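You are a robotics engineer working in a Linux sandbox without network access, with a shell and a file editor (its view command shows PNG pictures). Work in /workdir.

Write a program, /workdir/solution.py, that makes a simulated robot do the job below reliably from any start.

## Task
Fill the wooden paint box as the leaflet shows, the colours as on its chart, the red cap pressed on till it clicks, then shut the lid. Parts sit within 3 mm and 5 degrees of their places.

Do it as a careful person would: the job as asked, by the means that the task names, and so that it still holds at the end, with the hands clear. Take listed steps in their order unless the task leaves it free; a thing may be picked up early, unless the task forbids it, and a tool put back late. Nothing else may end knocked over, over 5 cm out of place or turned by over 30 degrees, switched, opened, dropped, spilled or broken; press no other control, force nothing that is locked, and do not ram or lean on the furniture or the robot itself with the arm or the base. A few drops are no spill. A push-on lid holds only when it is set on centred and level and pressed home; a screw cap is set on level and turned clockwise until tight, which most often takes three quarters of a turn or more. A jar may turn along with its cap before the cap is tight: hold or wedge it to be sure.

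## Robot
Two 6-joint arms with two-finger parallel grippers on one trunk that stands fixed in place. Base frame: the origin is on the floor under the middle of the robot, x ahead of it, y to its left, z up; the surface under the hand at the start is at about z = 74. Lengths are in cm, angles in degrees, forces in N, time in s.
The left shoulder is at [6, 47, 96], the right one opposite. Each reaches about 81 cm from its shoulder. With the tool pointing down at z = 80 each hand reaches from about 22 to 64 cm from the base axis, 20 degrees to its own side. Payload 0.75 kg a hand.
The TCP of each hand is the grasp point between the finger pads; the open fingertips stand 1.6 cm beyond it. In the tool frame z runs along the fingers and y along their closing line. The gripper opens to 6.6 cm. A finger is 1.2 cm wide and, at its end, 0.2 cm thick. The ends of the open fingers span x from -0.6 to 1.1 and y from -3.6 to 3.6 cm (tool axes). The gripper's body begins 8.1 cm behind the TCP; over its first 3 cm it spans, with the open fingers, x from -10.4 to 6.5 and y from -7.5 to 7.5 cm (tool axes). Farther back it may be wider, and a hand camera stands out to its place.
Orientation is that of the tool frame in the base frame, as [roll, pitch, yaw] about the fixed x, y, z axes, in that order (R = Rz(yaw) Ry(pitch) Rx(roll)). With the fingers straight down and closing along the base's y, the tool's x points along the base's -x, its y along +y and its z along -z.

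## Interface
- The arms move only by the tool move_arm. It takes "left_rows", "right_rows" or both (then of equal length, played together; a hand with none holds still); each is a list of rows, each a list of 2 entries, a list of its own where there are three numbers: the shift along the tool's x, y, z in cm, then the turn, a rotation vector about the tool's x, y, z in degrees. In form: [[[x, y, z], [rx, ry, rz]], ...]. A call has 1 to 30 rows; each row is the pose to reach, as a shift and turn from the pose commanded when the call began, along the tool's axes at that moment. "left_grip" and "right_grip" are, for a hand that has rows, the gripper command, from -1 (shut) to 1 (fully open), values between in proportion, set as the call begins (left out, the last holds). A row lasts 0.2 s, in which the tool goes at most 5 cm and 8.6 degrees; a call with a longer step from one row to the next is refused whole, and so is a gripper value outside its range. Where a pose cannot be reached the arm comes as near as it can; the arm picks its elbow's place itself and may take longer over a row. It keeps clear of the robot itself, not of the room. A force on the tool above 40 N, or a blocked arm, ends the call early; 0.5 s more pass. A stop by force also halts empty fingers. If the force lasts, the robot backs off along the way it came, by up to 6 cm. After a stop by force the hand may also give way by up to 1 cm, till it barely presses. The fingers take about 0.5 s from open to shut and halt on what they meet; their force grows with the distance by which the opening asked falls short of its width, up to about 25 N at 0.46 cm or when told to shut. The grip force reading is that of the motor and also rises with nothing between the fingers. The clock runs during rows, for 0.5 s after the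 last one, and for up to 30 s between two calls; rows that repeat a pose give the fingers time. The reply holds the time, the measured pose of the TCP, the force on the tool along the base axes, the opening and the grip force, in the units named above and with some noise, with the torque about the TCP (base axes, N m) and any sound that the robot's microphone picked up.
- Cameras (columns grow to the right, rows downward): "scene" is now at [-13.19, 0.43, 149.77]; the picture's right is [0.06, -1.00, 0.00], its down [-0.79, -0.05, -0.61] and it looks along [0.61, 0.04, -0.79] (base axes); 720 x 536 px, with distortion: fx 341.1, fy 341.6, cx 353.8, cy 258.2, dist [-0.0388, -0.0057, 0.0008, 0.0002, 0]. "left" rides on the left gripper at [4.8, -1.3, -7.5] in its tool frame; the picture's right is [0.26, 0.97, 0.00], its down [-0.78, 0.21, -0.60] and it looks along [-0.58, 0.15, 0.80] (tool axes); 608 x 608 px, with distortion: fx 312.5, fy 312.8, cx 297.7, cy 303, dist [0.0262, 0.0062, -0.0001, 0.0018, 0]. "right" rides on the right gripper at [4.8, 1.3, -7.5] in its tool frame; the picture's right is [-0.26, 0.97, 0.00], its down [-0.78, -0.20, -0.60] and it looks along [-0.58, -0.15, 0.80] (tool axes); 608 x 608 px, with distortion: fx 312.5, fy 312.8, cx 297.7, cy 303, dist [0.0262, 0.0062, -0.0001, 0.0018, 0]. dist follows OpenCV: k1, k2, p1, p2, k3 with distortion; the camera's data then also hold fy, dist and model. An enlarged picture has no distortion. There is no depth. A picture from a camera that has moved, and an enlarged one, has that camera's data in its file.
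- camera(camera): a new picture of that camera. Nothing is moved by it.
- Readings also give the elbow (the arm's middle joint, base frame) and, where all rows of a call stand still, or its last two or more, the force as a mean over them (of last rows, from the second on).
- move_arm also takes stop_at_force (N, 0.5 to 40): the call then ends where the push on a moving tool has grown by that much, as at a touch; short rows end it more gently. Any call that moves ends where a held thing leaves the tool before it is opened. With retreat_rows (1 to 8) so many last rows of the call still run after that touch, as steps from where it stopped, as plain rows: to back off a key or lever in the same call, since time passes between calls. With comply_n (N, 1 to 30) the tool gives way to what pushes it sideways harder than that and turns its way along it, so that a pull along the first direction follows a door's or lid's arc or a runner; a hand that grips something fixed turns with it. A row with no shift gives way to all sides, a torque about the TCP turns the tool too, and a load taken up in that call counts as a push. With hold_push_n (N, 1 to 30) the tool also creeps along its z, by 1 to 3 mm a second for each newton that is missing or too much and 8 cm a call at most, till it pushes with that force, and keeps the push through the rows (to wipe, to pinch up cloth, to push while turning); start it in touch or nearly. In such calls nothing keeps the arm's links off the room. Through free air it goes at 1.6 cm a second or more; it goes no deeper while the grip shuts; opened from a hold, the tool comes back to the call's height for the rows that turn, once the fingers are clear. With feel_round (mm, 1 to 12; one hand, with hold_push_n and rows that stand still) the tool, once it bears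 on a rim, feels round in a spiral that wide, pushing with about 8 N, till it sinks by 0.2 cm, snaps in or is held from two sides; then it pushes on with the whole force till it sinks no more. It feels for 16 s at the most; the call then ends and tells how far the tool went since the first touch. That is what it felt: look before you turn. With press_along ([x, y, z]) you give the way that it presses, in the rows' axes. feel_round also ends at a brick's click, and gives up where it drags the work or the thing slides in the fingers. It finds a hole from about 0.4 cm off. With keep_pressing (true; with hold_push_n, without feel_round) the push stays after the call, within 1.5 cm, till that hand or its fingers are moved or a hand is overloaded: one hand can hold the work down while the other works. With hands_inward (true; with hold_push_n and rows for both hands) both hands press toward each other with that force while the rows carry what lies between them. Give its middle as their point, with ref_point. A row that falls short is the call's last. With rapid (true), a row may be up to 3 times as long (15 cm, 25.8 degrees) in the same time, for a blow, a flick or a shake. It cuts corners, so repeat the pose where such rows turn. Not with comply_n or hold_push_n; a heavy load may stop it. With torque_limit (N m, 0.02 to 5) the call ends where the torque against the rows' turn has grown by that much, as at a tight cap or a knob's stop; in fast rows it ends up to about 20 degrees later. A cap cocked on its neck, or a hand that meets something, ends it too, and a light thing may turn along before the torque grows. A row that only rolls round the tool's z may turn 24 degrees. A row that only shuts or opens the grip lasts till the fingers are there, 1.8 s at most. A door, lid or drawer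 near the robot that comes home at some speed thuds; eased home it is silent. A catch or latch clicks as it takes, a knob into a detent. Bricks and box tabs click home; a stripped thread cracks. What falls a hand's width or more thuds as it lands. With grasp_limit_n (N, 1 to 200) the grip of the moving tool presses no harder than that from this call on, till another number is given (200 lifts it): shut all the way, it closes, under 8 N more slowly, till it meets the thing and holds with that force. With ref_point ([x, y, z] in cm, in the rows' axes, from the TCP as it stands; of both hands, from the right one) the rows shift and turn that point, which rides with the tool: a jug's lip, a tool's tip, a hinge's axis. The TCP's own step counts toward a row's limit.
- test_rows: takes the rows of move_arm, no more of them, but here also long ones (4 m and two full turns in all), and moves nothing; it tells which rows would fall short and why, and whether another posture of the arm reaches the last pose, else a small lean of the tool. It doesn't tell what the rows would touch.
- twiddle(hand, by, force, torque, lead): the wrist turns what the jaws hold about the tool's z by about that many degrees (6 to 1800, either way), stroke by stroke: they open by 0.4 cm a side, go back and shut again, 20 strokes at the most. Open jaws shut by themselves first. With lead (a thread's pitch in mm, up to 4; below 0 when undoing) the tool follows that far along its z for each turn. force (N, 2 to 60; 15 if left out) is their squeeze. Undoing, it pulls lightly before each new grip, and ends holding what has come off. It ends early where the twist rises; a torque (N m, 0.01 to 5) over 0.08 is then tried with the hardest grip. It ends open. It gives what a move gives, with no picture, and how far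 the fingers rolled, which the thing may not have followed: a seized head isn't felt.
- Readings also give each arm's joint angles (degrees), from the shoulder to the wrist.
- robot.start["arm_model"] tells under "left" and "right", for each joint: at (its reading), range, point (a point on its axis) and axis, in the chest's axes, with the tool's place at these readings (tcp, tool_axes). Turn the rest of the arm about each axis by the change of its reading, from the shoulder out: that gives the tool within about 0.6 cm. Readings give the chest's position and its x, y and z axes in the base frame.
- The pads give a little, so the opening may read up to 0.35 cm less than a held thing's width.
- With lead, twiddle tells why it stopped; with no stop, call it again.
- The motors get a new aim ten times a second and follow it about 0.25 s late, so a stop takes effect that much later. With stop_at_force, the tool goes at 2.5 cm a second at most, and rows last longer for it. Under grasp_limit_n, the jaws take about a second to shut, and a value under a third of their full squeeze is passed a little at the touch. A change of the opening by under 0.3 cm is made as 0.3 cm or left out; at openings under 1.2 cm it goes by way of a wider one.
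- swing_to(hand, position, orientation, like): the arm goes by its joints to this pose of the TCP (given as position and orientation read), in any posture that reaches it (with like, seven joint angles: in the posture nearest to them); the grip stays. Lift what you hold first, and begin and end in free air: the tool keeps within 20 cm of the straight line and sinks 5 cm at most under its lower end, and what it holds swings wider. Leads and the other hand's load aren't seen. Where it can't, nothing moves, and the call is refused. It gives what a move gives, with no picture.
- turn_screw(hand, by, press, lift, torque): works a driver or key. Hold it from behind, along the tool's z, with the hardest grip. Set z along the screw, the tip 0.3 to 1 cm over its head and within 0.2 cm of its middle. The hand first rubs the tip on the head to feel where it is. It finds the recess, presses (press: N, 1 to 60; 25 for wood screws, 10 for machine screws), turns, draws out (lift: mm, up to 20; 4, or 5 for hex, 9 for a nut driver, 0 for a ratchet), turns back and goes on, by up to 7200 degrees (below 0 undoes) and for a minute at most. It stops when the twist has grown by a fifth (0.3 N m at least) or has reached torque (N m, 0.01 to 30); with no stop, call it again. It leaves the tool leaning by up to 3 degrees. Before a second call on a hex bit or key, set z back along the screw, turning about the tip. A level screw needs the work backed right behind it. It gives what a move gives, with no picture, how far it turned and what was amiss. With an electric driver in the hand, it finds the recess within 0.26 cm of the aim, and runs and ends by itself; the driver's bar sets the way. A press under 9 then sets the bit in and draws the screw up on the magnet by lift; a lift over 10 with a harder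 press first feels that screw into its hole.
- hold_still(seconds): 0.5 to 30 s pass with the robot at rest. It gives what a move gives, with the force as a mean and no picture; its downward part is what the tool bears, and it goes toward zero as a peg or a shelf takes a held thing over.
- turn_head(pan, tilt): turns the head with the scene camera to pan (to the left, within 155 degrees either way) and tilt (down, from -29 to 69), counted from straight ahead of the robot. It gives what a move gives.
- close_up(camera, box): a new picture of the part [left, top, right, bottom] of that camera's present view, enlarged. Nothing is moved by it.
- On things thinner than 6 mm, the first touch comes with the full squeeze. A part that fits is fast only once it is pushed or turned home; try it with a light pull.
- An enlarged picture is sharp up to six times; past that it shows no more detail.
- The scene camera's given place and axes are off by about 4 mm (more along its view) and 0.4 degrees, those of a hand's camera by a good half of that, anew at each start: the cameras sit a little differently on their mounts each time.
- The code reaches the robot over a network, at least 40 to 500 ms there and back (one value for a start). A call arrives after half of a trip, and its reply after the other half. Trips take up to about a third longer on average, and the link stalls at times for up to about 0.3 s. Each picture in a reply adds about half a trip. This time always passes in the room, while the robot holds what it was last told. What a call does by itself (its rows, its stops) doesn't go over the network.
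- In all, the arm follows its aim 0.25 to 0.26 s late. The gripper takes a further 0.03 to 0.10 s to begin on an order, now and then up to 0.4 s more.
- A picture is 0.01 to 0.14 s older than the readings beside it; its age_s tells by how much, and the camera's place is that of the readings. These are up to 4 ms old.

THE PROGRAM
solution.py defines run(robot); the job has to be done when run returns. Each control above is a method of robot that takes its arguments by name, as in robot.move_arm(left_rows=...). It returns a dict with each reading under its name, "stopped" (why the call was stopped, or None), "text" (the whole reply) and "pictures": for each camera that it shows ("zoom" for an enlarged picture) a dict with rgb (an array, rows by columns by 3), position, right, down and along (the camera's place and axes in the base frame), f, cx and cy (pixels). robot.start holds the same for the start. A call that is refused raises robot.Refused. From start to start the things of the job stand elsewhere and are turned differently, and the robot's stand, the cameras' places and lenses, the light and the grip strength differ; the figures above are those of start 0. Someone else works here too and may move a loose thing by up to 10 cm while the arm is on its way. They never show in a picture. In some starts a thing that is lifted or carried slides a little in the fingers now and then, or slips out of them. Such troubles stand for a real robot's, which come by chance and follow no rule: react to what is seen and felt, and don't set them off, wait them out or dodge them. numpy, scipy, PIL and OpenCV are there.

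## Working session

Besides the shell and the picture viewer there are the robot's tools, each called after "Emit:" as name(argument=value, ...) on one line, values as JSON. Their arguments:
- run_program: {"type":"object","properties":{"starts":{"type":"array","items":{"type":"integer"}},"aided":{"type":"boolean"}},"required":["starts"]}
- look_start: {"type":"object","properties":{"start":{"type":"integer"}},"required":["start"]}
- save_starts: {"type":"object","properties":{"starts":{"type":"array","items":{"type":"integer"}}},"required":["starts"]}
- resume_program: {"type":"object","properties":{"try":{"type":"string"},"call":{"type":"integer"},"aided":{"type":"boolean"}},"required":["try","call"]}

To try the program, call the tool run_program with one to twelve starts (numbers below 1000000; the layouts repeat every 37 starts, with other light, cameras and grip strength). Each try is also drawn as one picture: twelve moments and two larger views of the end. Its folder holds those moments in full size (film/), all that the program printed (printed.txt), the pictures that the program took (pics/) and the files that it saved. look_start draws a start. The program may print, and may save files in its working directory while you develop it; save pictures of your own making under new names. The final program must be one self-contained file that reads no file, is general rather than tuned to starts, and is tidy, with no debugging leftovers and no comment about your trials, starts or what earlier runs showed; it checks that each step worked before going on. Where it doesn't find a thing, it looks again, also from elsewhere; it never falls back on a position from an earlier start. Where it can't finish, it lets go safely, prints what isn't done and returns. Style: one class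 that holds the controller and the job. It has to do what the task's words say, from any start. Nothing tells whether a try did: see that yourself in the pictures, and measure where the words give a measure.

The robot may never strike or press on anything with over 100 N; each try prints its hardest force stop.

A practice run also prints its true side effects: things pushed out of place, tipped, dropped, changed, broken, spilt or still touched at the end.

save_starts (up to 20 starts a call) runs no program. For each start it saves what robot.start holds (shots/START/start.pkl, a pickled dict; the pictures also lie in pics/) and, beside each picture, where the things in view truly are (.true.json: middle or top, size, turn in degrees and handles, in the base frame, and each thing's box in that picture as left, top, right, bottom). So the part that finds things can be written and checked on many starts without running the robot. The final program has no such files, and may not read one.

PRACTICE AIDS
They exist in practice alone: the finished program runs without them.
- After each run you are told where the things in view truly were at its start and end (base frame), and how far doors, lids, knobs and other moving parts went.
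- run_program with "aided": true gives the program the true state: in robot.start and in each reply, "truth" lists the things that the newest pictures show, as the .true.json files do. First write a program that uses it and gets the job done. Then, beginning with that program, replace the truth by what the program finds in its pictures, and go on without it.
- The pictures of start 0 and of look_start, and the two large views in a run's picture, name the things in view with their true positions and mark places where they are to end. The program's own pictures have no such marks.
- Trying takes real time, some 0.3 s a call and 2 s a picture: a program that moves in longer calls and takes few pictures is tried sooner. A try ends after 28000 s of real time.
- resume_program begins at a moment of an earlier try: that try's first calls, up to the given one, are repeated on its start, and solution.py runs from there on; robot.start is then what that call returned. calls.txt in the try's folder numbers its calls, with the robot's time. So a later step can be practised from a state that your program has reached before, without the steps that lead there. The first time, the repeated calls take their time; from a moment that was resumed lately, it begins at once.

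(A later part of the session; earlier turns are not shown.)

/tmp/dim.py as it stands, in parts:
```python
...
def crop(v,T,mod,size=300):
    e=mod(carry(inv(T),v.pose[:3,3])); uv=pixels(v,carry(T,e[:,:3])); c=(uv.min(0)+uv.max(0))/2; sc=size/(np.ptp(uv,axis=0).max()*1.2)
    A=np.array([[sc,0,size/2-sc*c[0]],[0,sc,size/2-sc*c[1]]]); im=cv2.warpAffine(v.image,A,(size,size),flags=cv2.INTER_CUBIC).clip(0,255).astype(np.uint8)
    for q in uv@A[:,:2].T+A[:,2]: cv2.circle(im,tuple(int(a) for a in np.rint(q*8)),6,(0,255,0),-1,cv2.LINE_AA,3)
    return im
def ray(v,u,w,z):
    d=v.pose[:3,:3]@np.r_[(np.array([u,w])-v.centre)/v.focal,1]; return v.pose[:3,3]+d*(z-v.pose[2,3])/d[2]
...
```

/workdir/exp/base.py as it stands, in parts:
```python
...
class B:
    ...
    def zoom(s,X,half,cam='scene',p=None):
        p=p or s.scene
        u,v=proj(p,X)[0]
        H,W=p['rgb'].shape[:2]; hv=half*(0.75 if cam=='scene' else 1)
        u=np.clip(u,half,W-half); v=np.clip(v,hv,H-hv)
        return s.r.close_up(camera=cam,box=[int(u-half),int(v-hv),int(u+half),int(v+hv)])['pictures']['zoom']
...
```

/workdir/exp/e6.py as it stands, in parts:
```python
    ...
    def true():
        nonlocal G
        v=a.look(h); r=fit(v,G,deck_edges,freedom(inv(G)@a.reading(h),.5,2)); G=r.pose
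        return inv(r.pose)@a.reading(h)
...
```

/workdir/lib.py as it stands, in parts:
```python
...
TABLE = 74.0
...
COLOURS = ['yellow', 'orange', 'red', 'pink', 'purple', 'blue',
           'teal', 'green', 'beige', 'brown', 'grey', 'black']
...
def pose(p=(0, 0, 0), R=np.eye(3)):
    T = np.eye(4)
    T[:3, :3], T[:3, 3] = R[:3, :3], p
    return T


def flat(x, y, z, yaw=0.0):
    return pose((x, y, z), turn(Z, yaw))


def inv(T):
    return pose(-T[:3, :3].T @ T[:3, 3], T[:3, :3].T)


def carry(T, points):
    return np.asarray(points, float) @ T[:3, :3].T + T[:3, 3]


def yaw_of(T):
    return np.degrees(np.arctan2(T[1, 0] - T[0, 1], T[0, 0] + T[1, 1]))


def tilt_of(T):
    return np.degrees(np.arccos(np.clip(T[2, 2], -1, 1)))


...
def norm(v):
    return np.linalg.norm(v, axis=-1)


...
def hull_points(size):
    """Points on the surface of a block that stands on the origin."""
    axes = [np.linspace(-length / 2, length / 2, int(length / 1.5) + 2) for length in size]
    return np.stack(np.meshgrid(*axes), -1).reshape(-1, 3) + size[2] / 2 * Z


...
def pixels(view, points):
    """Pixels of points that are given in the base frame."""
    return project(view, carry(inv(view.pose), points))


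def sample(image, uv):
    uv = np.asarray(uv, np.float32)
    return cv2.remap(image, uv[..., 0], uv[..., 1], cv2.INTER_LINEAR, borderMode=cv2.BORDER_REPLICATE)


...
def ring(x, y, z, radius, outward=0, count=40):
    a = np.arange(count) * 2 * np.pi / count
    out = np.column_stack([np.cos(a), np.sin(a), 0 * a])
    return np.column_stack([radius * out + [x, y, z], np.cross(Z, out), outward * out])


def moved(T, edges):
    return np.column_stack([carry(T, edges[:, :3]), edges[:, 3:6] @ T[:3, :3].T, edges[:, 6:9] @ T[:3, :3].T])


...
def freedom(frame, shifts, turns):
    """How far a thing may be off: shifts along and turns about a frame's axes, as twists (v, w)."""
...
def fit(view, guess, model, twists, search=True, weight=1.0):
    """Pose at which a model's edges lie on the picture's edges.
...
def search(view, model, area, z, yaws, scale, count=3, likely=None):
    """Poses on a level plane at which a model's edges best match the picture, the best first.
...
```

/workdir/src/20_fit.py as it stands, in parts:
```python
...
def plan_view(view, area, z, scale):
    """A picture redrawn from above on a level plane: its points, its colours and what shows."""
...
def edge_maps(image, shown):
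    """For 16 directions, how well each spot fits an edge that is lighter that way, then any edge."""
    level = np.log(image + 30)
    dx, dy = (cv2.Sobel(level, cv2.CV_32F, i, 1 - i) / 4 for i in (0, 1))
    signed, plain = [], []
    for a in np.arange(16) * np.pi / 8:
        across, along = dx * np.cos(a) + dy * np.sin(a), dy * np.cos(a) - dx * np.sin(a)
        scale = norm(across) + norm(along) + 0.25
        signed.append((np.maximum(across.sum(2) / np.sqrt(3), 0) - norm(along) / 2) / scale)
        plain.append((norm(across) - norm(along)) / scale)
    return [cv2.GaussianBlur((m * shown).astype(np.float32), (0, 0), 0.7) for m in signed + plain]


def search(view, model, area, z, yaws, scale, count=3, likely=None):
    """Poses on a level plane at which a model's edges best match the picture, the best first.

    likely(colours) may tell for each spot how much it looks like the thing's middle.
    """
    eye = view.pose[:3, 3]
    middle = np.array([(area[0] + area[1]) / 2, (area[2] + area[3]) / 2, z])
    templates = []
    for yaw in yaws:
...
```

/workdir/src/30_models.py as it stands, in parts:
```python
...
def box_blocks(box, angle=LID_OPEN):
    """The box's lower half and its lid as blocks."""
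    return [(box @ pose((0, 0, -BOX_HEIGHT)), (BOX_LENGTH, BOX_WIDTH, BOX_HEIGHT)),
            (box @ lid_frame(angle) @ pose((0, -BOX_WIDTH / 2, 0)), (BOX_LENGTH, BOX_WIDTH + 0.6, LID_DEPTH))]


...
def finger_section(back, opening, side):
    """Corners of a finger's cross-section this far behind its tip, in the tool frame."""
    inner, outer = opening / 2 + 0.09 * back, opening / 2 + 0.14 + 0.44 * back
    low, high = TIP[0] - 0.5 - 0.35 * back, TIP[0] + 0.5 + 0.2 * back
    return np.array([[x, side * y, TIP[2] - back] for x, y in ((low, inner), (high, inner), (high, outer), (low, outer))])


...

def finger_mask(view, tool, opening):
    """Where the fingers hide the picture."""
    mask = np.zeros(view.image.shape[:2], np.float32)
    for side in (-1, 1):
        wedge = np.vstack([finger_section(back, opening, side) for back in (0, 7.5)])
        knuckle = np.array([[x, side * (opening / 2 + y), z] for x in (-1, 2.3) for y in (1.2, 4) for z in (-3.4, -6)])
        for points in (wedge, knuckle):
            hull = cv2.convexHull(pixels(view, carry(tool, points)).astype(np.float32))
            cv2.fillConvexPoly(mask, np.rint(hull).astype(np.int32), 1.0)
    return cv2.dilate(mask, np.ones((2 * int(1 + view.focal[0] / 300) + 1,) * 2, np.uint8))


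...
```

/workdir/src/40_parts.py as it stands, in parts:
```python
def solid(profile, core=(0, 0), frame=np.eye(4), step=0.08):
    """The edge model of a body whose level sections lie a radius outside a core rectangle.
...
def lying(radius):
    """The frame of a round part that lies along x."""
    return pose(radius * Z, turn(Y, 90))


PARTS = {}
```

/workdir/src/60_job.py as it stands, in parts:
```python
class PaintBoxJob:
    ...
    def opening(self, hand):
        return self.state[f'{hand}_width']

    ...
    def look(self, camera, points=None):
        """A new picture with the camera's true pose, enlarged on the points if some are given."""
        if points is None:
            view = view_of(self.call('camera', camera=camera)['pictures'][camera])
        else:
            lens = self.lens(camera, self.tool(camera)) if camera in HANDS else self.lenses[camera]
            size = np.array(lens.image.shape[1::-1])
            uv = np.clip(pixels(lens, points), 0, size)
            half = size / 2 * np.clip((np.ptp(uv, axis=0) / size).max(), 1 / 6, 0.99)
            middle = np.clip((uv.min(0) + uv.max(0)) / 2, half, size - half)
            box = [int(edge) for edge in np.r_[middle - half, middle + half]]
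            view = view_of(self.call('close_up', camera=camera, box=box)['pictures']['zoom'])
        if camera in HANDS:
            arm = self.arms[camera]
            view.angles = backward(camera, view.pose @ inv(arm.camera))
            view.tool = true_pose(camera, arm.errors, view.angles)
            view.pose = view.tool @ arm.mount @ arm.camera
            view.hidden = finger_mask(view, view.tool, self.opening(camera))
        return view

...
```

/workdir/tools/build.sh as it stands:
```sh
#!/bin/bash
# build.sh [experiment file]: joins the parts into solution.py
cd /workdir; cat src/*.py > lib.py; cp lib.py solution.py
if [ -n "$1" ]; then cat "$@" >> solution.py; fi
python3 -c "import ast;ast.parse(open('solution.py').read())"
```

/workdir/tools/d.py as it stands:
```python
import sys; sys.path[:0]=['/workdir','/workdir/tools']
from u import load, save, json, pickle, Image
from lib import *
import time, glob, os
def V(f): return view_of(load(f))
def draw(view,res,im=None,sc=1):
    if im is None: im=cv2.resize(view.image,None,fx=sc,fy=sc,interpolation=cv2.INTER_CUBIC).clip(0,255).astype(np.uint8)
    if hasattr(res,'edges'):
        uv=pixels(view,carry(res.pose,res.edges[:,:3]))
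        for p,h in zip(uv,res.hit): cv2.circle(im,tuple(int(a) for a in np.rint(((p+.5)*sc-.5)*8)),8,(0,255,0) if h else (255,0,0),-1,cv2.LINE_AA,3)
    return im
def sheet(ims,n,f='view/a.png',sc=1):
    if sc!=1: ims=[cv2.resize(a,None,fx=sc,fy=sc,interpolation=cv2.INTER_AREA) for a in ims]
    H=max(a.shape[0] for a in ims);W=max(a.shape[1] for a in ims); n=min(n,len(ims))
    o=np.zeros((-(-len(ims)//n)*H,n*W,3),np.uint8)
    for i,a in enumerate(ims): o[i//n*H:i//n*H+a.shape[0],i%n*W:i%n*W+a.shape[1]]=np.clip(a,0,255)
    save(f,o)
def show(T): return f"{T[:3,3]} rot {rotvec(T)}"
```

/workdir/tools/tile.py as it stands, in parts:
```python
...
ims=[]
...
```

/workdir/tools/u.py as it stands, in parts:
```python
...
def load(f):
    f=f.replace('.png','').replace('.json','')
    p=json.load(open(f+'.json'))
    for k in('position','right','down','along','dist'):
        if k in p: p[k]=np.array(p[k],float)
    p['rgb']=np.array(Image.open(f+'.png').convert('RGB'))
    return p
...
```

View /workdir/view/a.png

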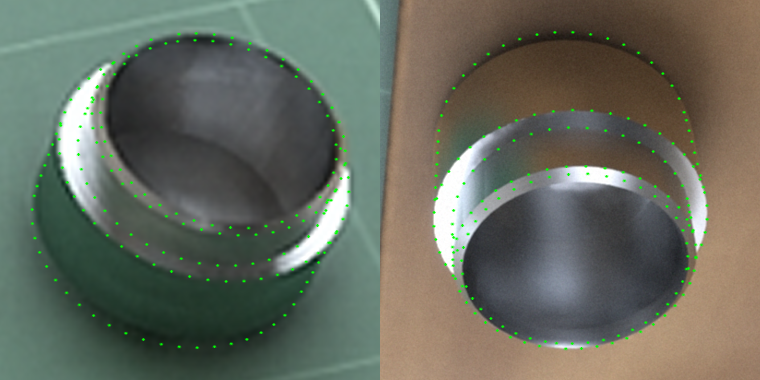

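```bash
cd /workdir; python3 - <<'E'
s=open('src/40_parts.py').read()
s=s[:s.index('PARTS = {}')]+'''def with_wells(body):
    """The mixing dish's edges: its body's and the rims of its two wells."""
    wells = np.vstack([ring(x, 0, 1.7, 1.32, count=60) for x in (-1.55, 1.55)])
    return lambda eye: np.vstack([body(eye), wells])


SQUARE, ROUND = (0, 90, 180, 270), range(0, 360, 30)
PAN = Record(size=(2.4, 3.8, 1.7), period=180, azimuths=SQUARE, pinch=1.15, spot=(0, 0, 1.7),
             edges=solid([(0, 0, 0), (0.16, 0, 0), (0.16, 1.7, 1), (0.06, 1.7, -1), (0, 1.7, 0)], (1.04, 1.74)))
PARTS = dict.fromkeys(COLOURS, PAN)
PARTS['pot'] = Record(size=(3.2, 3.2, 2.0), period=30, azimuths=ROUND, pinch=1.6, spot=(0, 0, 2.0),
                      edges=solid([(0, 0, 0), (1.54, 0, 0), (1.59, 1.4, 1), (1.38, 1.4, 0), (1.38, 2, 1),
                                   (1.28, 2, -1), (0, 2, 0)]))
PARTS['pad'] = Record(size=(2.6, 3.8, 1.9), period=180, azimuths=SQUARE, pinch=1.2, spot=(0, 0, 1.9),
                      edges=solid([(0, 0, 0), (0.21, 0.09, 0), (0.3, 0.3, 0), (0.3, 1.6, 0), (0.21, 1.81, 0.1),
                                   (0, 1.9, 0.1), (-0.1, 1.9, 0)], (1.0, 1.6)))
PARTS['dish'] = Record(size=(6.6, 3.8, 1.7), period=180, azimuths=(0, 180), pinch=1.15, spot=(0, 1.5, 1.7),
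                       edges=with_wells(solid([(0, 0, 1), (0.03, 0, 1), (0.03, 1.7, 1), (0, 1.7, 1)], (3.27, 1.87))))
PARTS['cap'] = Record(size=(3.3, 3.3, 1.0), period=30, azimuths=ROUND, pinch=0.55, spot=(0, 0, 1.0),
                      edges=solid([(0, 0, 0), (1.655, 0, 0), (1.655, 0.92, 0), (1.56, 1.02, 0.1), (0, 1.02, 0)]))
PARTS['vial'] = Record(size=(6.2, 1.8, 1.8), period=360, azimuths=(0, 180), pinch=0.85, spot=(-0.75, 0, 1.8),
                       edges=solid([(0, -3.1, 0), (0.75, -3.1, 0), (0.9, -2.95, 0), (0.9, -2.25, 1), (0.9, 0.72, 0),
                                    (0.9, 1.26, 0), (0.7, 1.71, -1), (0.85, 1.71, -1), (0.85, 3.1, -1), (0, 3.1, 0)],
                                   frame=lying(0.9)))
PARTS['brush'] = Record(size=(15.4, 1.15, 1.15), period=360, azimuths=(0, 180), pinch=0.35, spot=(-2, 0.3, 1.0),
                        edges=solid([(0, -7.7, -1), (0.36, -7.7, -1), (0.52, -5, -1), (0.575, -2, -1), (0.565, 2.97, 1),
                                     (0.47, 5, -1), (0.56, 5.9, -1), (0.3, 6.8, -1), (0.03, 7.7, 0)],
                                    frame=lying(0.575), step=0.15))
LOOKS = dict(yellow=(248, 224, 62), orange=(235, 133, 56), red=(209, 63, 62), pink=(236, 152, 183),
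             purple=(124, 78, 177), blue=(57, 82, 206), teal=(57, 173, 174), green=(84, 163, 72),
             beige=(220, 187, 148), brown=(124, 78, 57), grey=(150, 155, 163), black=(55, 54, 55),
             pot=(85, 86, 90), pad=(232, 190, 100), dish=(240, 240, 240), cap=(235, 85, 85),
             vial=(240, 235, 215), brush=(65, 65, 70))


def unlike(colours, name):
    """How far colours are from a part's, with little weight on brightness."""
    off = np.log(np.asarray(colours, float) + 30) - np.log(np.add(LOOKS[name], 30))
    return norm(off - 0.65 * off.mean(-1, keepdims=True))


def colour_of(view, T, part):
    """The colour of a part's telling spot."""
    spots = np.add(part.spot, [[(x, y, 0) for x, y in product((-0.2, 0, 0.2), repeat=2)]])
    return np.median(sample(view.image, pixels(view, carry(T, spots)))[0], 0)


def spot_parts(view, area, names, z=TABLE + 0.5):
    """Sightings of things in an area of a picture that may be these parts, which are of one shape."""
    part, sightings = PARTS[names[0]], []
    yaws = np.arange(0, part.period, 45 / part.size[0] if part.period == 360 else 7.5 if part.period > 30 else 30)
    lift = pose(part.spot[2] * Z)

    def likely(image):
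        return np.exp(-(np.min([unlike(image, name) for name in names], 0) / 0.6) ** 2)

    def model(eye):
        return moved(inv(lift), part.edges(carry(lift, eye))[::3])

    for guess in search(view, model, area, z + part.spot[2], yaws, 7, len(names) + 1, likely):
        if guess.score > 0.04:
            found = fit(view, guess.pose @ inv(lift), part.edges, freedom(lift, (0.2, 0.2, 0.1), (0, 0, 3)))
            if found.met < 0.75 and part is not PAN:
                tilted = fit(view, found.pose, part.edges, freedom(lift, (0.2, 0.2, 0.1), (10, 10, 5)))
                found = tilted if tilted.met > found.met + 0.08 else found
            found.colour, found.score = colour_of(view, found.pose, part), guess.score
            sightings.append(found)
    return sightings
'''
open('src/40_parts.py','w').write(s)
E
tools/build.sh; cat > /tmp/v.py <<'E'
exec(open('/tmp/dim.py').read())
s=int(sys.argv[1])
th=json.load(open(f'shots/{s}/pics/000_scene.true.json'))['things']
fs=sorted(glob.glob(f'runs/017_start{s}/pics/*zoom.png'))[-8:]; vs=[V(f) for f in fs]
t0=time.time(); allf={}
for v in vs:
    c=ray(v,360,268,75); area=(c[0]-13,c[0]+13,c[1]-14,c[1]+14)
    for names in [COLOURS]+[[n] for n in PARTS if n not in COLOURS]:
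        for f in spot_parts(v,area,names): allf.setdefault(names[0],[]).append(f)
print(time.time()-t0)
for k,fs in allf.items():
    names=COLOURS if k=='yellow' else [k]; keep=[]
    for f in sorted(fs,key=lambda f:-f.met):
        if all(norm(f.pose[:2,3]-g.pose[:2,3])>1.5 for g in keep): keep.append(f)
    print(k,len(fs))
    for f in keep[:len(names)+2]:
        n=min(names,key=lambda n:unlike(f.colour,n))
        print('  ',n,f.pose[:2,3].round(1),'yaw %.0f tilt %.0f met %.2f score %.2f col %.2f'%(yaw_of(f.pose),tilt_of(f.pose),f.met,f.score,unlike(f.colour,n)))
E
python3 /tmp/v.py 8 & python3 /tmp/v.py 33 > /tmp/o33; wait; cat /tmp/o33
```

```text
65.7410306930542
yellow 104
   grey [41.6 39. ] yaw 145 tilt 0 met 0.84 score 0.17 col 0.03
   teal [39.5 26.7] yaw 93 tilt 0 met 0.79 score 0.20 col 0.02
   green [39.5 21. ] yaw 91 tilt 0 met 0.74 score 0.33 col 0.02
   beige [53.3 21. ] yaw 95 tilt 0 met 0.74 score 0.30 col 0.03
   yellow [32.6 20.9] yaw 89 tilt 0 met 0.73 score 0.26 col 0.07
   pink [29.6 38.3] yaw 87 tilt 0 met 0.73 score 0.27 col 0.05
   orange [46.1 26.6] yaw 151 tilt 0 met 0.71 score 0.10 col 0.04
   red [46.4 21. ] yaw 93 tilt 0 met 0.68 score 0.30 col 0.03
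   black [33.9 29.3] yaw 30 tilt 0 met 0.67 score 0.33 col 0.01
   brown [54.6 26. ] yaw 20 tilt 0 met 0.65 score 0.15 col 0.02
   beige [ 29.5 -28.6] yaw 137 tilt 0 met 0.60 score 0.18 col 0.32
   purple [46.4 32.5] yaw 85 tilt 0 met 0.57 score 0.31 col 0.02
   blue [53.3 32.5] yaw 94 tilt 0 met 0.56 score 0.34 col 0.01
   grey [ 26.5 -36.9] yaw -0 tilt 0 met 0.48 score 0.11 col 0.22
pot 16
   pot [ 30.4 -43.7] yaw -1 tilt 0 met 0.65 score 0.22 col 0.03
   pot [ 29.5 -34.2] yaw 0 tilt 20 met 0.38 score 0.09 col 0.55
   pot [64.  44.4] yaw 0 tilt 0 met 0.37 score 0.12 col 0.20
pad 16
   pad [46.1 26.5] yaw 150 tilt 3 met 0.87 score 0.22 col 0.37
   pad [54.6 26. ] yaw 20 tilt 0 met 0.74 score 0.23 col 0.39
   pad [ 29.4 -28.5] yaw 137 tilt 0 met 0.70 score 0.40 col 0.03
dish 16
   dish [ 40.8 -25.3] yaw 90 tilt 0 met 0.87 score 0.42 col 0.03
   dish [ 40.8 -22.1] yaw 90 tilt 0 met 0.52 score 0.19 col 0.03
   dish [ 25.5 -38. ] yaw 91 tilt 26 met 0.42 score 0.12 col 0.35
cap 16
   cap [ 29.3 -34.3] yaw -0 tilt 2 met 0.93 score 0.33 col 0.26
   cap [47.4 20.8] yaw 0 tilt 28 met 0.49 score 0.21 col 0.17
   cap [ 29.5 -28.9] yaw -0 tilt 10 met 0.44 score 0.07 col 0.53
vial 16
   vial [ 48.  -25.2] yaw -89 tilt 0 met 0.68 score 0.27 col 0.08
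   vial [38.8 11.9] yaw 64 tilt 16 met 0.46 score 0.12 col 0.27
   vial [66.4 40.8] yaw 105 tilt 5 met 0.42 score 0.14 col 0.11
brush 16
   brush [59.8 45.4] yaw -0 tilt 0 met 0.50 score 0.21 col 0.21
   brush [57.3 45.4] yaw 0 tilt 0 met 0.50 score 0.21 col 0.22
   brush [ 53.7 -32.1] yaw -90 tilt 0 met 0.46 score 0.20 col 0.20
64.6185462474823
yellow 104
   pink [44.  31.8] yaw 139 tilt 0 met 0.81 score 0.28 col 0.05
   yellow [44.8 20.7] yaw 89 tilt 0 met 0.71 score 0.27 col 0.12
   red [58.5 20.9] yaw 93 tilt 0 met 0.70 score 0.30 col 0.05
   beige [65.3 20.9] yaw 95 tilt 0 met 0.70 score 0.29 col 0.04
   teal [50.2 32.7] yaw 112 tilt 0 met 0.69 score 0.33 col 0.03
   black [50.7 39.2] yaw 165 tilt 0 met 0.68 score 0.35 col 0.02
   grey [58.4 26.6] yaw 97 tilt 0 met 0.66 score 0.35 col 0.05
   blue [65.3 32.5] yaw 95 tilt 0 met 0.64 score 0.34 col 0.03
   green [51.7 20.8] yaw 91 tilt 0 met 0.64 score 0.35 col 0.04
   purple [58.4 32.4] yaw 86 tilt 0 met 0.60 score 0.29 col 0.03
   orange [62.9 27. ] yaw 0 tilt 0 met 0.58 score 0.24 col 0.05
   brown [42.5 39.3] yaw 94 tilt 0 met 0.51 score 0.35 col 0.04
   beige [ 61.4 -23.7] yaw -1 tilt 0 met 0.43 score 0.15 col 0.24
   beige [ 64.9 -55.1] yaw 143 tilt 0 met 0.41 score 0.12 col 0.17
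pot 16
   pot [ 60.1 -31.6] yaw -0 tilt 0 met 0.54 score 0.12 col 0.11
   pot [ 64.1 -55.2] yaw 1 tilt 16 met 0.42 score 0.08 col 0.32
   pot [59.2 26.8] yaw -2 tilt 50 met 0.41 score 0.12 col 0.33
pad 16
   pad [ 56.6 -39.4] yaw 161 tilt 15 met 0.85 score 0.20 col 0.28
   pad [43.9 31.7] yaw 139 tilt 0 met 0.76 score 0.22 col 0.50
   pad [65.2 20.9] yaw 96 tilt 0 met 0.65 score 0.35 col 0.27
dish 16
   dish [ 54.9 -24.9] yaw 90 tilt 0 met 0.65 score 0.30 col 0.03
   dish [78.7 17.5] yaw 100 tilt 15 met 0.56 score 0.17 col 0.04
   dish [ 39.2 -42.8] yaw 86 tilt 8 met 0.52 score 0.16 col 0.27
cap 16
   cap [ 44.7 -31.7] yaw 1 tilt 2 met 0.96 score 0.27 col 0.43
   cap [59.6 20.7] yaw -0 tilt 24 met 0.46 score 0.11 col 0.16
   cap [ 78.4 -34. ] yaw 0 tilt 0 met 0.43 score 0.07 col 0.57
vial 16
   vial [ 62.1 -24.8] yaw -88 tilt 0 met 0.59 score 0.24 col 0.09
   vial [ 58.9 -20. ] yaw -156 tilt 0 met 0.47 score 0.15 col 0.16
   vial [ 57.1 -20.8] yaw -156 tilt 0 met 0.46 score 0.15 col 0.17
brush 16
   brush [ 67.8 -28.1] yaw -90 tilt 0 met 0.58 score 0.23 col 0.21
   brush [73.6 45.8] yaw -0 tilt 0 met 0.53 score 0.21 col 0.23
   brush [61.3 45.8] yaw -0 tilt 0 met 0.51 score 0.21 col 0.24
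```

```bash
cd /workdir; python3 - <<'E'
s=open('src/20_fit.py').read()
s=s[:s.index('def search(')]+'''def unlike(colours, colour):
    """How far colours are from one, with little weight on brightness."""
    off = np.log(np.float32(30) + colours) - np.log(np.add(colour, 30, dtype=np.float32))
    return norm(off - 0.65 * off.mean(-1, keepdims=True))


def search(view, model, area, z, yaws, scale, count=3, marks=(), above=0.0):
    """Poses at the height z at which a model best matches the picture, the best first.

    marks are pairs of a point of the model and the colours that it may have.
    """
    eye, level = view.pose[:3, 3], z + above
    middle = np.array([(area[0] + area[1]) / 2, (area[2] + area[3]) / 2, z])

    def shadow(points):
        return (eye + (points - eye) * ((level - eye[2]) / (points[:, 2:] - eye[2])) - middle)[:, :2] * scale

    templates = []
    for yaw in yaws:
        T = flat(*middle, yaw)
        edges = moved(T, model(carry(inv(T), eye)))
        spots = shadow(edges[:, :3])
        across = (shadow(edges[:, :3] + 0.01 * edges[:, 3:6]) - spots)[:, ::-1] * [1, -1]
        lighter = np.sign(((shadow(edges[:, :3] + 0.01 * edges[:, 6:]) - spots) * across).sum(1))
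        way = np.rint(np.arctan2(across[:, 1], across[:, 0]) * 8 / np.pi) + 8 * (lighter < 0)
        rows = [np.column_stack([spots, way % 16 + 16 * (lighter == 0)])]
        rows += [np.c_[shadow(carry(T, [point])), 32 + k] for k, (point, _) in enumerate(marks)]
        templates.append(np.rint(np.vstack(rows)).astype(int))
    border = max(np.abs(t[:, :2]).max(initial=0) for t in templates) + 1
    points, image, shown = plan_view(view, np.add(area, np.array([-1, 1, -1, 1]) * border / scale), level, scale)
    maps = edge_maps(image, shown)
    for _, colours in marks:
        likely = np.exp(-(np.min([unlike(image, colour) for colour in colours], 0) / 0.4) ** 2)
        maps.append(cv2.GaussianBlur(np.where(shown, 0.25 + 0.75 * likely, 0.5), (0, 0), 0.15 * scale))
    core = np.s_[border:-border, border:-border]
    rows, columns = shown[core].shape
    scores = np.zeros((len(yaws), rows, columns), np.float32)
    for score, template in zip(scores, templates):
        for i, j, k in template + [border, border, 0]:
            (np.add if k < 32 else np.multiply)(score, maps[k][i:i + rows, j:j + columns], out=score)
        score /= max(len(template), 20)
    best, found = scores.max(0), []
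    for _ in range(count):
        i, j = np.unravel_index(best.argmax(), best.shape)
        found.append(Record(pose=flat(*points[core][i, j, :2], z, yaws[scores[:, i, j].argmax()]), score=best[i, j], view=view))
        cv2.circle(best, (int(j), int(i)), int(2 * scale), -1, -1)
    return found


'''
s=s.replace('''    level = np.log(image + 30)
    dx, dy = (cv2.Sobel(level, cv2.CV_32F, i, 1 - i) / 4 for i in (0, 1))
    signed, plain = [], []
    for a in np.arange(16) * np.pi / 8:
        across, along = dx * np.cos(a) + dy * np.sin(a), dy * np.cos(a) - dx * np.sin(a)
        scale = norm(across) + norm(along) + 0.25
        signed.append((np.maximum(across.sum(2) / np.sqrt(3), 0) - norm(along) / 2) / scale)
        plain.append((norm(across) - norm(along)) / scale)
    return [cv2.GaussianBlur((m * shown).astype(np.float32), (0, 0), 0.7) for m in signed + plain]
''','''    level = np.log(image + 30)
    dx, dy = (cv2.Sobel(level, cv2.CV_32F, i, 1 - i).transpose(2, 0, 1).copy() / 4 for i in (0, 1))
    slopes = [dx * float(np.cos(a)) + dy * float(np.sin(a)) for a in np.arange(8) * np.pi / 8]
    sizes = [np.sqrt((slope * slope).sum(0)) for slope in slopes]
    signed, plain = [], []
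    for k in range(16):
        across, along = sizes[k % 8], sizes[(k + 4) % 8]
        scale = shown / (across + along + 0.25)
        signed.append((np.maximum(slopes[k % 8].sum(0) * (0.58 if k < 8 else -0.58), 0) - along / 2) * scale)
        plain.append((across - along) * scale)
    return [cv2.GaussianBlur(m, (0, 0), 0.7) for m in signed + plain]
''')
open('src/20_fit.py','w').write(s)
s=open('src/40_parts.py').read()
s=s[:s.index('SQUARE, ROUND')]+'''PAINTS = dict(yellow=(248, 224, 62), orange=(235, 133, 56), red=(209, 63, 62), pink=(236, 152, 183),
              purple=(124, 78, 177), blue=(57, 82, 206), teal=(57, 173, 174), green=(84, 163, 72),
              beige=(220, 187, 148), brown=(124, 78, 57), grey=(150, 155, 163), black=(55, 54, 55))
WHITE, BLACK, STEEL, CREAM = [(235, 235, 235)], [(60, 60, 64)], [(70, 71, 75), (130, 132, 136)], [(240, 235, 215)]
FOAM, RED, AMBER = [(235, 190, 95), (190, 140, 50)], [(240, 80, 80), (240, 130, 130)], [(125, 60, 35)]
SQUARE, ROUND = (0, 90, 180, 270), range(0, 360, 30)
PAN = Record(size=(2.4, 3.8, 1.7), period=180, azimuths=SQUARE, pinch=1.15,
             marks=[((0, y, 1.7), list(PAINTS.values())) for y in (-1, 1)],
             edges=solid([(0, 0, 0), (0.16, 0, 0), (0.16, 1.7, 1), (0.06, 1.7, -1), (0, 1.7, 0)], (1.04, 1.74)))
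PARTS = dict.fromkeys(COLOURS, PAN)
PARTS['pot'] = Record(size=(3.2, 3.2, 2.0), period=30, azimuths=ROUND, pinch=1.6,
                      marks=[((0, y, 2), STEEL) for y in (-0.6, 0.6)],
                      edges=solid([(0, 0, 0), (1.54, 0, 0), (1.59, 1.4, 1), (1.38, 1.4, 0), (1.38, 2, 1),
                                   (1.28, 2, -1), (0, 2, 0)]))
PARTS['pad'] = Record(size=(2.6, 3.8, 1.9), period=180, azimuths=SQUARE, pinch=1.2,
                      marks=[((0, y, 1.9), FOAM) for y in (-1.1, 0, 1.1)],
                      edges=solid([(0, 0, 0), (0.21, 0.09, 0), (0.3, 0.3, 0), (0.3, 1.6, 0), (0.21, 1.81, 0.1),
                                   (0, 1.9, 0.1), (-0.1, 1.9, 0)], (1.0, 1.6)))
PARTS['dish'] = Record(size=(6.6, 3.8, 1.7), period=180, azimuths=(0, 180), pinch=1.15,
                       marks=[((x, y, 1.7), WHITE) for x, y in ((0, 1.3), (0, -1.3), (2.7, 1.3), (-2.7, -1.3))],
                       edges=with_wells(solid([(0, 0, 1), (0.03, 0, 1), (0.03, 1.7, 1), (0, 1.7, 1)], (3.27, 1.87))))
PARTS['cap'] = Record(size=(3.3, 3.3, 1.0), period=30, azimuths=ROUND, pinch=0.55,
                      marks=[((x, y, 1), RED) for x, y in ((1, 0), (-0.5, 0.9), (-0.5, -0.9))],
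                      edges=solid([(0, 0, 0), (1.655, 0, 0), (1.655, 0.92, 0), (1.56, 1.02, 0.1), (0, 1.02, 0)]))
PARTS['vial'] = Record(size=(6.2, 1.8, 1.8), period=360, azimuths=(0, 180), pinch=0.85,
                       marks=[((-1.6, 0, 1.7), CREAM), ((0, 0, 1.7), CREAM), ((2.4, 0, 1.7), BLACK + STEEL)],
                       edges=solid([(0, -3.1, 0), (0.75, -3.1, 0), (0.9, -2.95, 0), (0.9, -2.25, 1), (0.9, 0.72, 0),
                                    (0.9, 1.26, 0), (0.7, 1.71, -1), (0.85, 1.71, -1), (0.85, 3.1, -1), (0, 3.1, 0)],
                                   frame=lying(0.9)))
PARTS['brush'] = Record(size=(15.4, 1.15, 1.15), period=360, azimuths=(0, 180), pinch=0.35,
                        marks=[((-3, 0, 0.6), STEEL), ((2, 0, 0.6), STEEL), ((4, 0, 0.9), WHITE + CREAM),
                               ((6, 0, 0.6), [(95, 70, 62)])],
                        edges=solid([(0, -7.7, -1), (0.36, -7.7, -1), (0.52, -5, -1), (0.575, -2, -1), (0.565, 2.97, 1),
                                     (0.47, 5, -1), (0.56, 5.9, -1), (0.3, 6.8, -1), (0.03, 7.7, 0)],
                                    frame=lying(0.575), step=0.15))


def colours_at(view, T, marks):
    """The picture's colour at each of a part's marks."""
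    patch = [(x, y, 0) for x, y in product((-0.15, 0, 0.15), repeat=2)]
    return np.median(sample(view.image, pixels(view, carry(T, [np.add(point, patch) for point, _ in marks]))), 1)


def discord(view, T, marks):
    """How far the picture's colours are from those of a part's marks."""
    return np.mean([min(0.6, unlike(np.array(colours), seen).min())
                    for seen, (_, colours) in zip(colours_at(view, T, marks), marks)])


def sightings(tiles, part, count):
    """The likeliest places of parts of one shape in tiles (view, area), with their merits."""
    yaws = np.arange(0, part.period, 30 if part.period == 30 else min(7.5, 45 / part.size[0]))
    top, guesses, found = part.size[2], [], []
    for view, area in tiles:
        guesses += search(view, lambda eye: part.edges(eye)[::3], area, TABLE + 0.5, yaws, 6, count, part.marks, top)
    for guess in sorted(guesses, key=lambda guess: -guess.score):
        if len(found) < count and all(norm(guess.pose[:2, 3] - seen.pose[:2, 3]) > 1.5 for seen in found):
            seen = fit(guess.view, guess.pose, part.edges, freedom(pose(top * Z), (0.2, 0.2, 0.1), (0, 0, 3)))
            if seen.met < 0.8 and part is not PAN:
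                tilted = fit(guess.view, seen.pose, part.edges, freedom(pose(top * Z), (0.2, 0.2, 0.1), (10, 10, 5)))
                seen = tilted if tilted.met > seen.met + 0.08 else seen
            seen.view, seen.score = guess.view, guess.score
            seen.merit = seen.met + guess.score - 1.5 * discord(guess.view, seen.pose, part.marks)
            found.append(seen)
    return found
'''
open('src/40_parts.py','w').write(s)
s=open('src/30_models.py').read()
s=s.replace('''def finger_mask(view, tool, opening):
    """Where the fingers hide the picture."""
    mask = np.zeros(view.image.shape[:2], np.float32)
    for side in (-1, 1):
        wedge = np.vstack([finger_section(back, opening, side) for back in (0, 7.5)])
        knuckle = np.array([[x, side * (opening / 2 + y), z] for x in (-1, 2.3) for y in (1.2, 4) for z in (-3.4, -6)])
        for points in (wedge, knuckle):
            hull = cv2.convexHull(pixels(view, carry(tool, points)).astype(np.float32))
            cv2.fillConvexPoly(mask, np.rint(hull).astype(np.int32), 1.0)
    return cv2.dilate(mask, np.ones((2 * int(1 + view.focal[0] / 300) + 1,) * 2, np.uint8))
''','''def finger_shapes(tool, opening):
    """The corners of the convex pieces that the fingers are made of."""
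    shapes = []
    for side in (-1, 1):
        shapes.append(np.vstack([finger_section(back, opening, side) for back in (0, 7.5)]))
        shapes.append([[x, side * (opening / 2 + y), z] for x in (-1, 2.3) for y in (1.2, 4) for z in (-3.4, -6)])
    return [carry(tool, shape) for shape in shapes]


def mask_of(view, shapes):
    """Where convex shapes hide the picture."""
    mask = np.zeros(view.image.shape[:2], np.float32)
    for points in shapes:
        hull = cv2.convexHull(pixels(view, points).astype(np.float32))
        cv2.fillConvexPoly(mask, np.rint(hull).astype(np.int32), 1.0)
    return cv2.dilate(mask, np.ones((2 * int(1 + view.focal[0] / 300) + 1,) * 2, np.uint8))
''')
open('src/30_models.py','w').write(s)
s=open('src/60_job.py').read()
s=s.replace("finger_mask(view, view.tool, self.opening(camera))","mask_of(view, finger_shapes(view.tool, self.opening(camera)))")
open('src/60_job.py','w').write(s)
E
tools/build.sh; cat > /tmp/v.py <<'E'
exec(open('/tmp/dim.py').read())
s=int(sys.argv[1]); st=pickle.load(open(f'runs/017_start{s}/state.pkl','rb'))
fs=sorted(glob.glob(f'runs/017_start{s}/pics/*zoom.png'))[-8:]; vs=[V(f) for f in fs]
t0=time.time(); tiles=[]; ims=[]
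for v in vs:
    T,size=box_blocks(st['box'])[1]; v.hidden=mask_of(v,[carry(T,hull_points(size))])
    c=ray(v,360,268,75); tiles.append((v,(c[0]-13,c[0]+13,c[1]-14,c[1]+14)))
for k in ['yellow','pot','pad','dish','cap','vial','brush']:
    fs=sorted(sightings(tiles,PARTS[k],15 if k=='yellow' else 3),key=lambda f:-f.merit); print(k,'%.1f'%(time.time()-t0))
    for f in fs[-5:]:
        print('  ',f.pose[:2,3].round(1),'yaw %.0f tilt %.0f met %.2f score %.2f merit %.2f'%(yaw_of(f.pose),tilt_of(f.pose),f.met,f.score,f.merit))
    ims.append(crop(fs[0].view,fs[0].pose,lambda e:PARTS[k].edges(e)[::2],220))
sheet(ims,7,f'view/s{s}.png')
E
python3 /tmp/v.py 8 & python3 /tmp/v.py 33 > /tmp/o33; wait; cat /tmp/o33;python3 /tmp/v.py 9; python3 tools/tile.py view/a.png 1 1 view/s8.png view/s33.png view/s9.png
```

```text
yellow 3.4
   [46.  26.5] yaw 150 tilt 0 met 0.69 score 0.24 merit 0.84
   [46.4 32.5] yaw 85 tilt 0 met 0.57 score 0.29 merit 0.82
   [ 40.8 -23.1] yaw 89 tilt 0 met 0.46 score 0.15 merit 0.35
   [ 47.3 -24. ] yaw 0 tilt 0 met 0.45 score 0.14 merit 0.32
   [ 29.6 -20. ] yaw 90 tilt 0 met 0.33 score 0.16 merit 0.23
pot 4.7
   [ 30.3 -43.7] yaw -1 tilt 0 met 0.65 score 0.19 merit 0.68
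   [42.3 39.5] yaw -1 tilt 37 met 0.42 score 0.19 merit 0.54
   [40.9 38.3] yaw 0 tilt 0 met 0.36 score 0.19 merit 0.47
pad 6.2
   [ 29.3 -28.5] yaw 137 tilt 0 met 0.70 score 0.39 merit 1.06
   [46.1 26.5] yaw 150 tilt 3 met 0.87 score 0.21 merit 0.81
   [ 66.  -31.3] yaw 24 tilt 17 met 0.48 score 0.19 merit 0.58
dish 7.9
   [ 40.8 -25.3] yaw 90 tilt 0 met 0.86 score 0.44 merit 1.24
   [ 40.8 -22.1] yaw 90 tilt 0 met 0.52 score 0.10 merit 0.42
   [ 40.8 -27.7] yaw 90 tilt 0 met 0.36 score 0.09 merit 0.27
cap 9.1
   [ 29.4 -34.3] yaw -0 tilt 2 met 0.89 score 0.39 merit 1.24
   [47.4 20.8] yaw -1 tilt 29 met 0.49 score 0.17 merit 0.48
   [30.4 38.4] yaw 0 tilt 21 met 0.43 score 0.15 merit 0.17
vial 11.3
   [ 48.  -25.2] yaw -89 tilt 0 met 0.66 score 0.27 merit 0.83
   [ 40.4 -25.4] yaw -91 tilt 0 met 0.41 score 0.12 merit 0.39
   [53.9 26. ] yaw 113 tilt 17 met 0.37 score 0.14 merit -0.12
brush 14.8
   [ 54.9 -29.6] yaw -90 tilt 0 met 0.78 score 0.19 merit 0.93
   [33.8 37.2] yaw 179 tilt 0 met 0.42 score 0.11 merit 0.25
   [65.5 38.2] yaw 83 tilt 0 met 0.39 score 0.11 merit 0.24
yellow 3.3
   [42.6 39.3] yaw 94 tilt 0 met 0.52 score 0.33 merit 0.78
   [62.9 27. ] yaw 0 tilt 0 met 0.58 score 0.22 merit 0.69
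   [48.8 32.1] yaw 115 tilt 0 met 0.41 score 0.16 merit 0.46
   [ 56.7 -39.9] yaw 144 tilt 0 met 0.31 score 0.13 merit 0.24
   [ 63.7 -24. ] yaw 175 tilt 0 met 0.25 score 0.13 merit 0.23
pot 4.7
   [ 60.2 -31.7] yaw -0 tilt 0 met 0.51 score 0.17 merit 0.65
   [50.1 38.3] yaw 0 tilt 0 met 0.30 score 0.17 merit 0.30
   [58.5 26.5] yaw -0 tilt 0 met 0.29 score 0.17 merit 0.27
pad 6.0
   [ 78.5 -34.1] yaw 43 tilt 11 met 0.58 score 0.19 merit 0.65
   [ 81.4 -30.4] yaw 101 tilt 52 met 0.48 score 0.20 merit 0.61
   [ 75.6 -32.7] yaw 49 tilt 0 met 0.42 score 0.19 merit 0.46
dish 7.4
   [ 54.9 -24.9] yaw 90 tilt 0 met 0.90 score 0.13 merit 0.89
   [78.  16.8] yaw 80 tilt 0 met 0.32 score 0.13 merit 0.40
   [77.  12.9] yaw 95 tilt 0 met 0.34 score 0.12 merit 0.40
cap 8.6
   [ 44.7 -31.7] yaw 1 tilt 2 met 0.95 score 0.34 merit 1.08
   [59.5 20.7] yaw -0 tilt 24 met 0.44 score 0.21 merit 0.47
   [44.7 32.4] yaw 0 tilt 0 met 0.38 score 0.11 merit 0.11
vial 10.7
   [ 62.1 -24.7] yaw -88 tilt 0 met 0.59 score 0.23 merit 0.69
   [76.8 18.6] yaw 101 tilt 0 met 0.43 score 0.12 merit 0.43
   [80.1 41. ] yaw 113 tilt 0 met 0.31 score 0.15 merit 0.33
brush 14.4
   [ 68.9 -29.1] yaw -90 tilt 0 met 0.73 score 0.24 merit 0.90
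   [ 67.7 -27.9] yaw -90 tilt 0 met 0.57 score 0.12 merit 0.28
   [79.3 38.6] yaw 82 tilt 0 met 0.32 score 0.13 merit 0.20
yellow 1.8
   [27.5 29. ] yaw 18 tilt 0 met 0.57 score 0.30 merit 0.80
   [56.5 28.7] yaw 54 tilt 0 met 0.58 score 0.26 merit 0.75
   [ 46.8 -44.5] yaw 123 tilt 0 met 0.54 score 0.16 merit 0.44
   [ 40.5 -53.4] yaw 162 tilt 0 met 0.38 score 0.15 merit 0.30
   [ 29.3 -30.1] yaw 90 tilt 0 met 0.23 score 0.17 merit 0.16
pot 2.4
   [ 31.2 -44.2] yaw -0 tilt 0 met 0.57 score 0.19 merit 0.65
   [46.3 14.3] yaw -0 tilt 0 met 0.28 score 0.18 merit 0.30
   [27.4 28.4] yaw 0 tilt 0 met 0.30 score 0.13 merit 0.22
pad 3.2
   [ 46.7 -44.4] yaw 123 tilt 0 met 0.74 score 0.21 merit 0.67
   [56.4 28.7] yaw 54 tilt 0 met 0.71 score 0.21 merit 0.65
   [32.9  8.8] yaw 89 tilt 8 met 0.70 score 0.21 merit 0.57
dish 4.3
   [ 42.4 -54. ] yaw 162 tilt 0 met 0.69 score 0.34 merit 0.97
   [ 40.6 -55. ] yaw 71 tilt 0 met 0.24 score 0.14 merit 0.24
   [ 43.4 -55.8] yaw 72 tilt 0 met 0.25 score 0.10 merit 0.21
cap 4.8
   [ 34.8 -54.3] yaw -0 tilt 0 met 1.00 score 0.40 merit 1.30
   [47.6  9. ] yaw 0 tilt 0 met 0.33 score 0.17 merit 0.32
   [33.6 14.5] yaw 0 tilt 0 met 0.37 score 0.09 merit 0.05
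vial 6.4
   [ 47.7 -35.5] yaw -89 tilt 0 met 0.59 score 0.26 merit 0.71
   [ 43.7 -53.7] yaw 160 tilt 7 met 0.40 score 0.11 merit 0.35
   [ 41.1 -53.4] yaw 72 tilt 0 met 0.33 score 0.12 merit 0.25
brush 9.0
   [ 54.5 -40. ] yaw -91 tilt 0 met 0.68 score 0.16 merit 0.75
   [65.2 28.2] yaw 83 tilt 0 met 0.32 score 0.12 merit 0.19
   [65.1 16.6] yaw 90 tilt 0 met 0.33 score 0.09 merit 0.02
```

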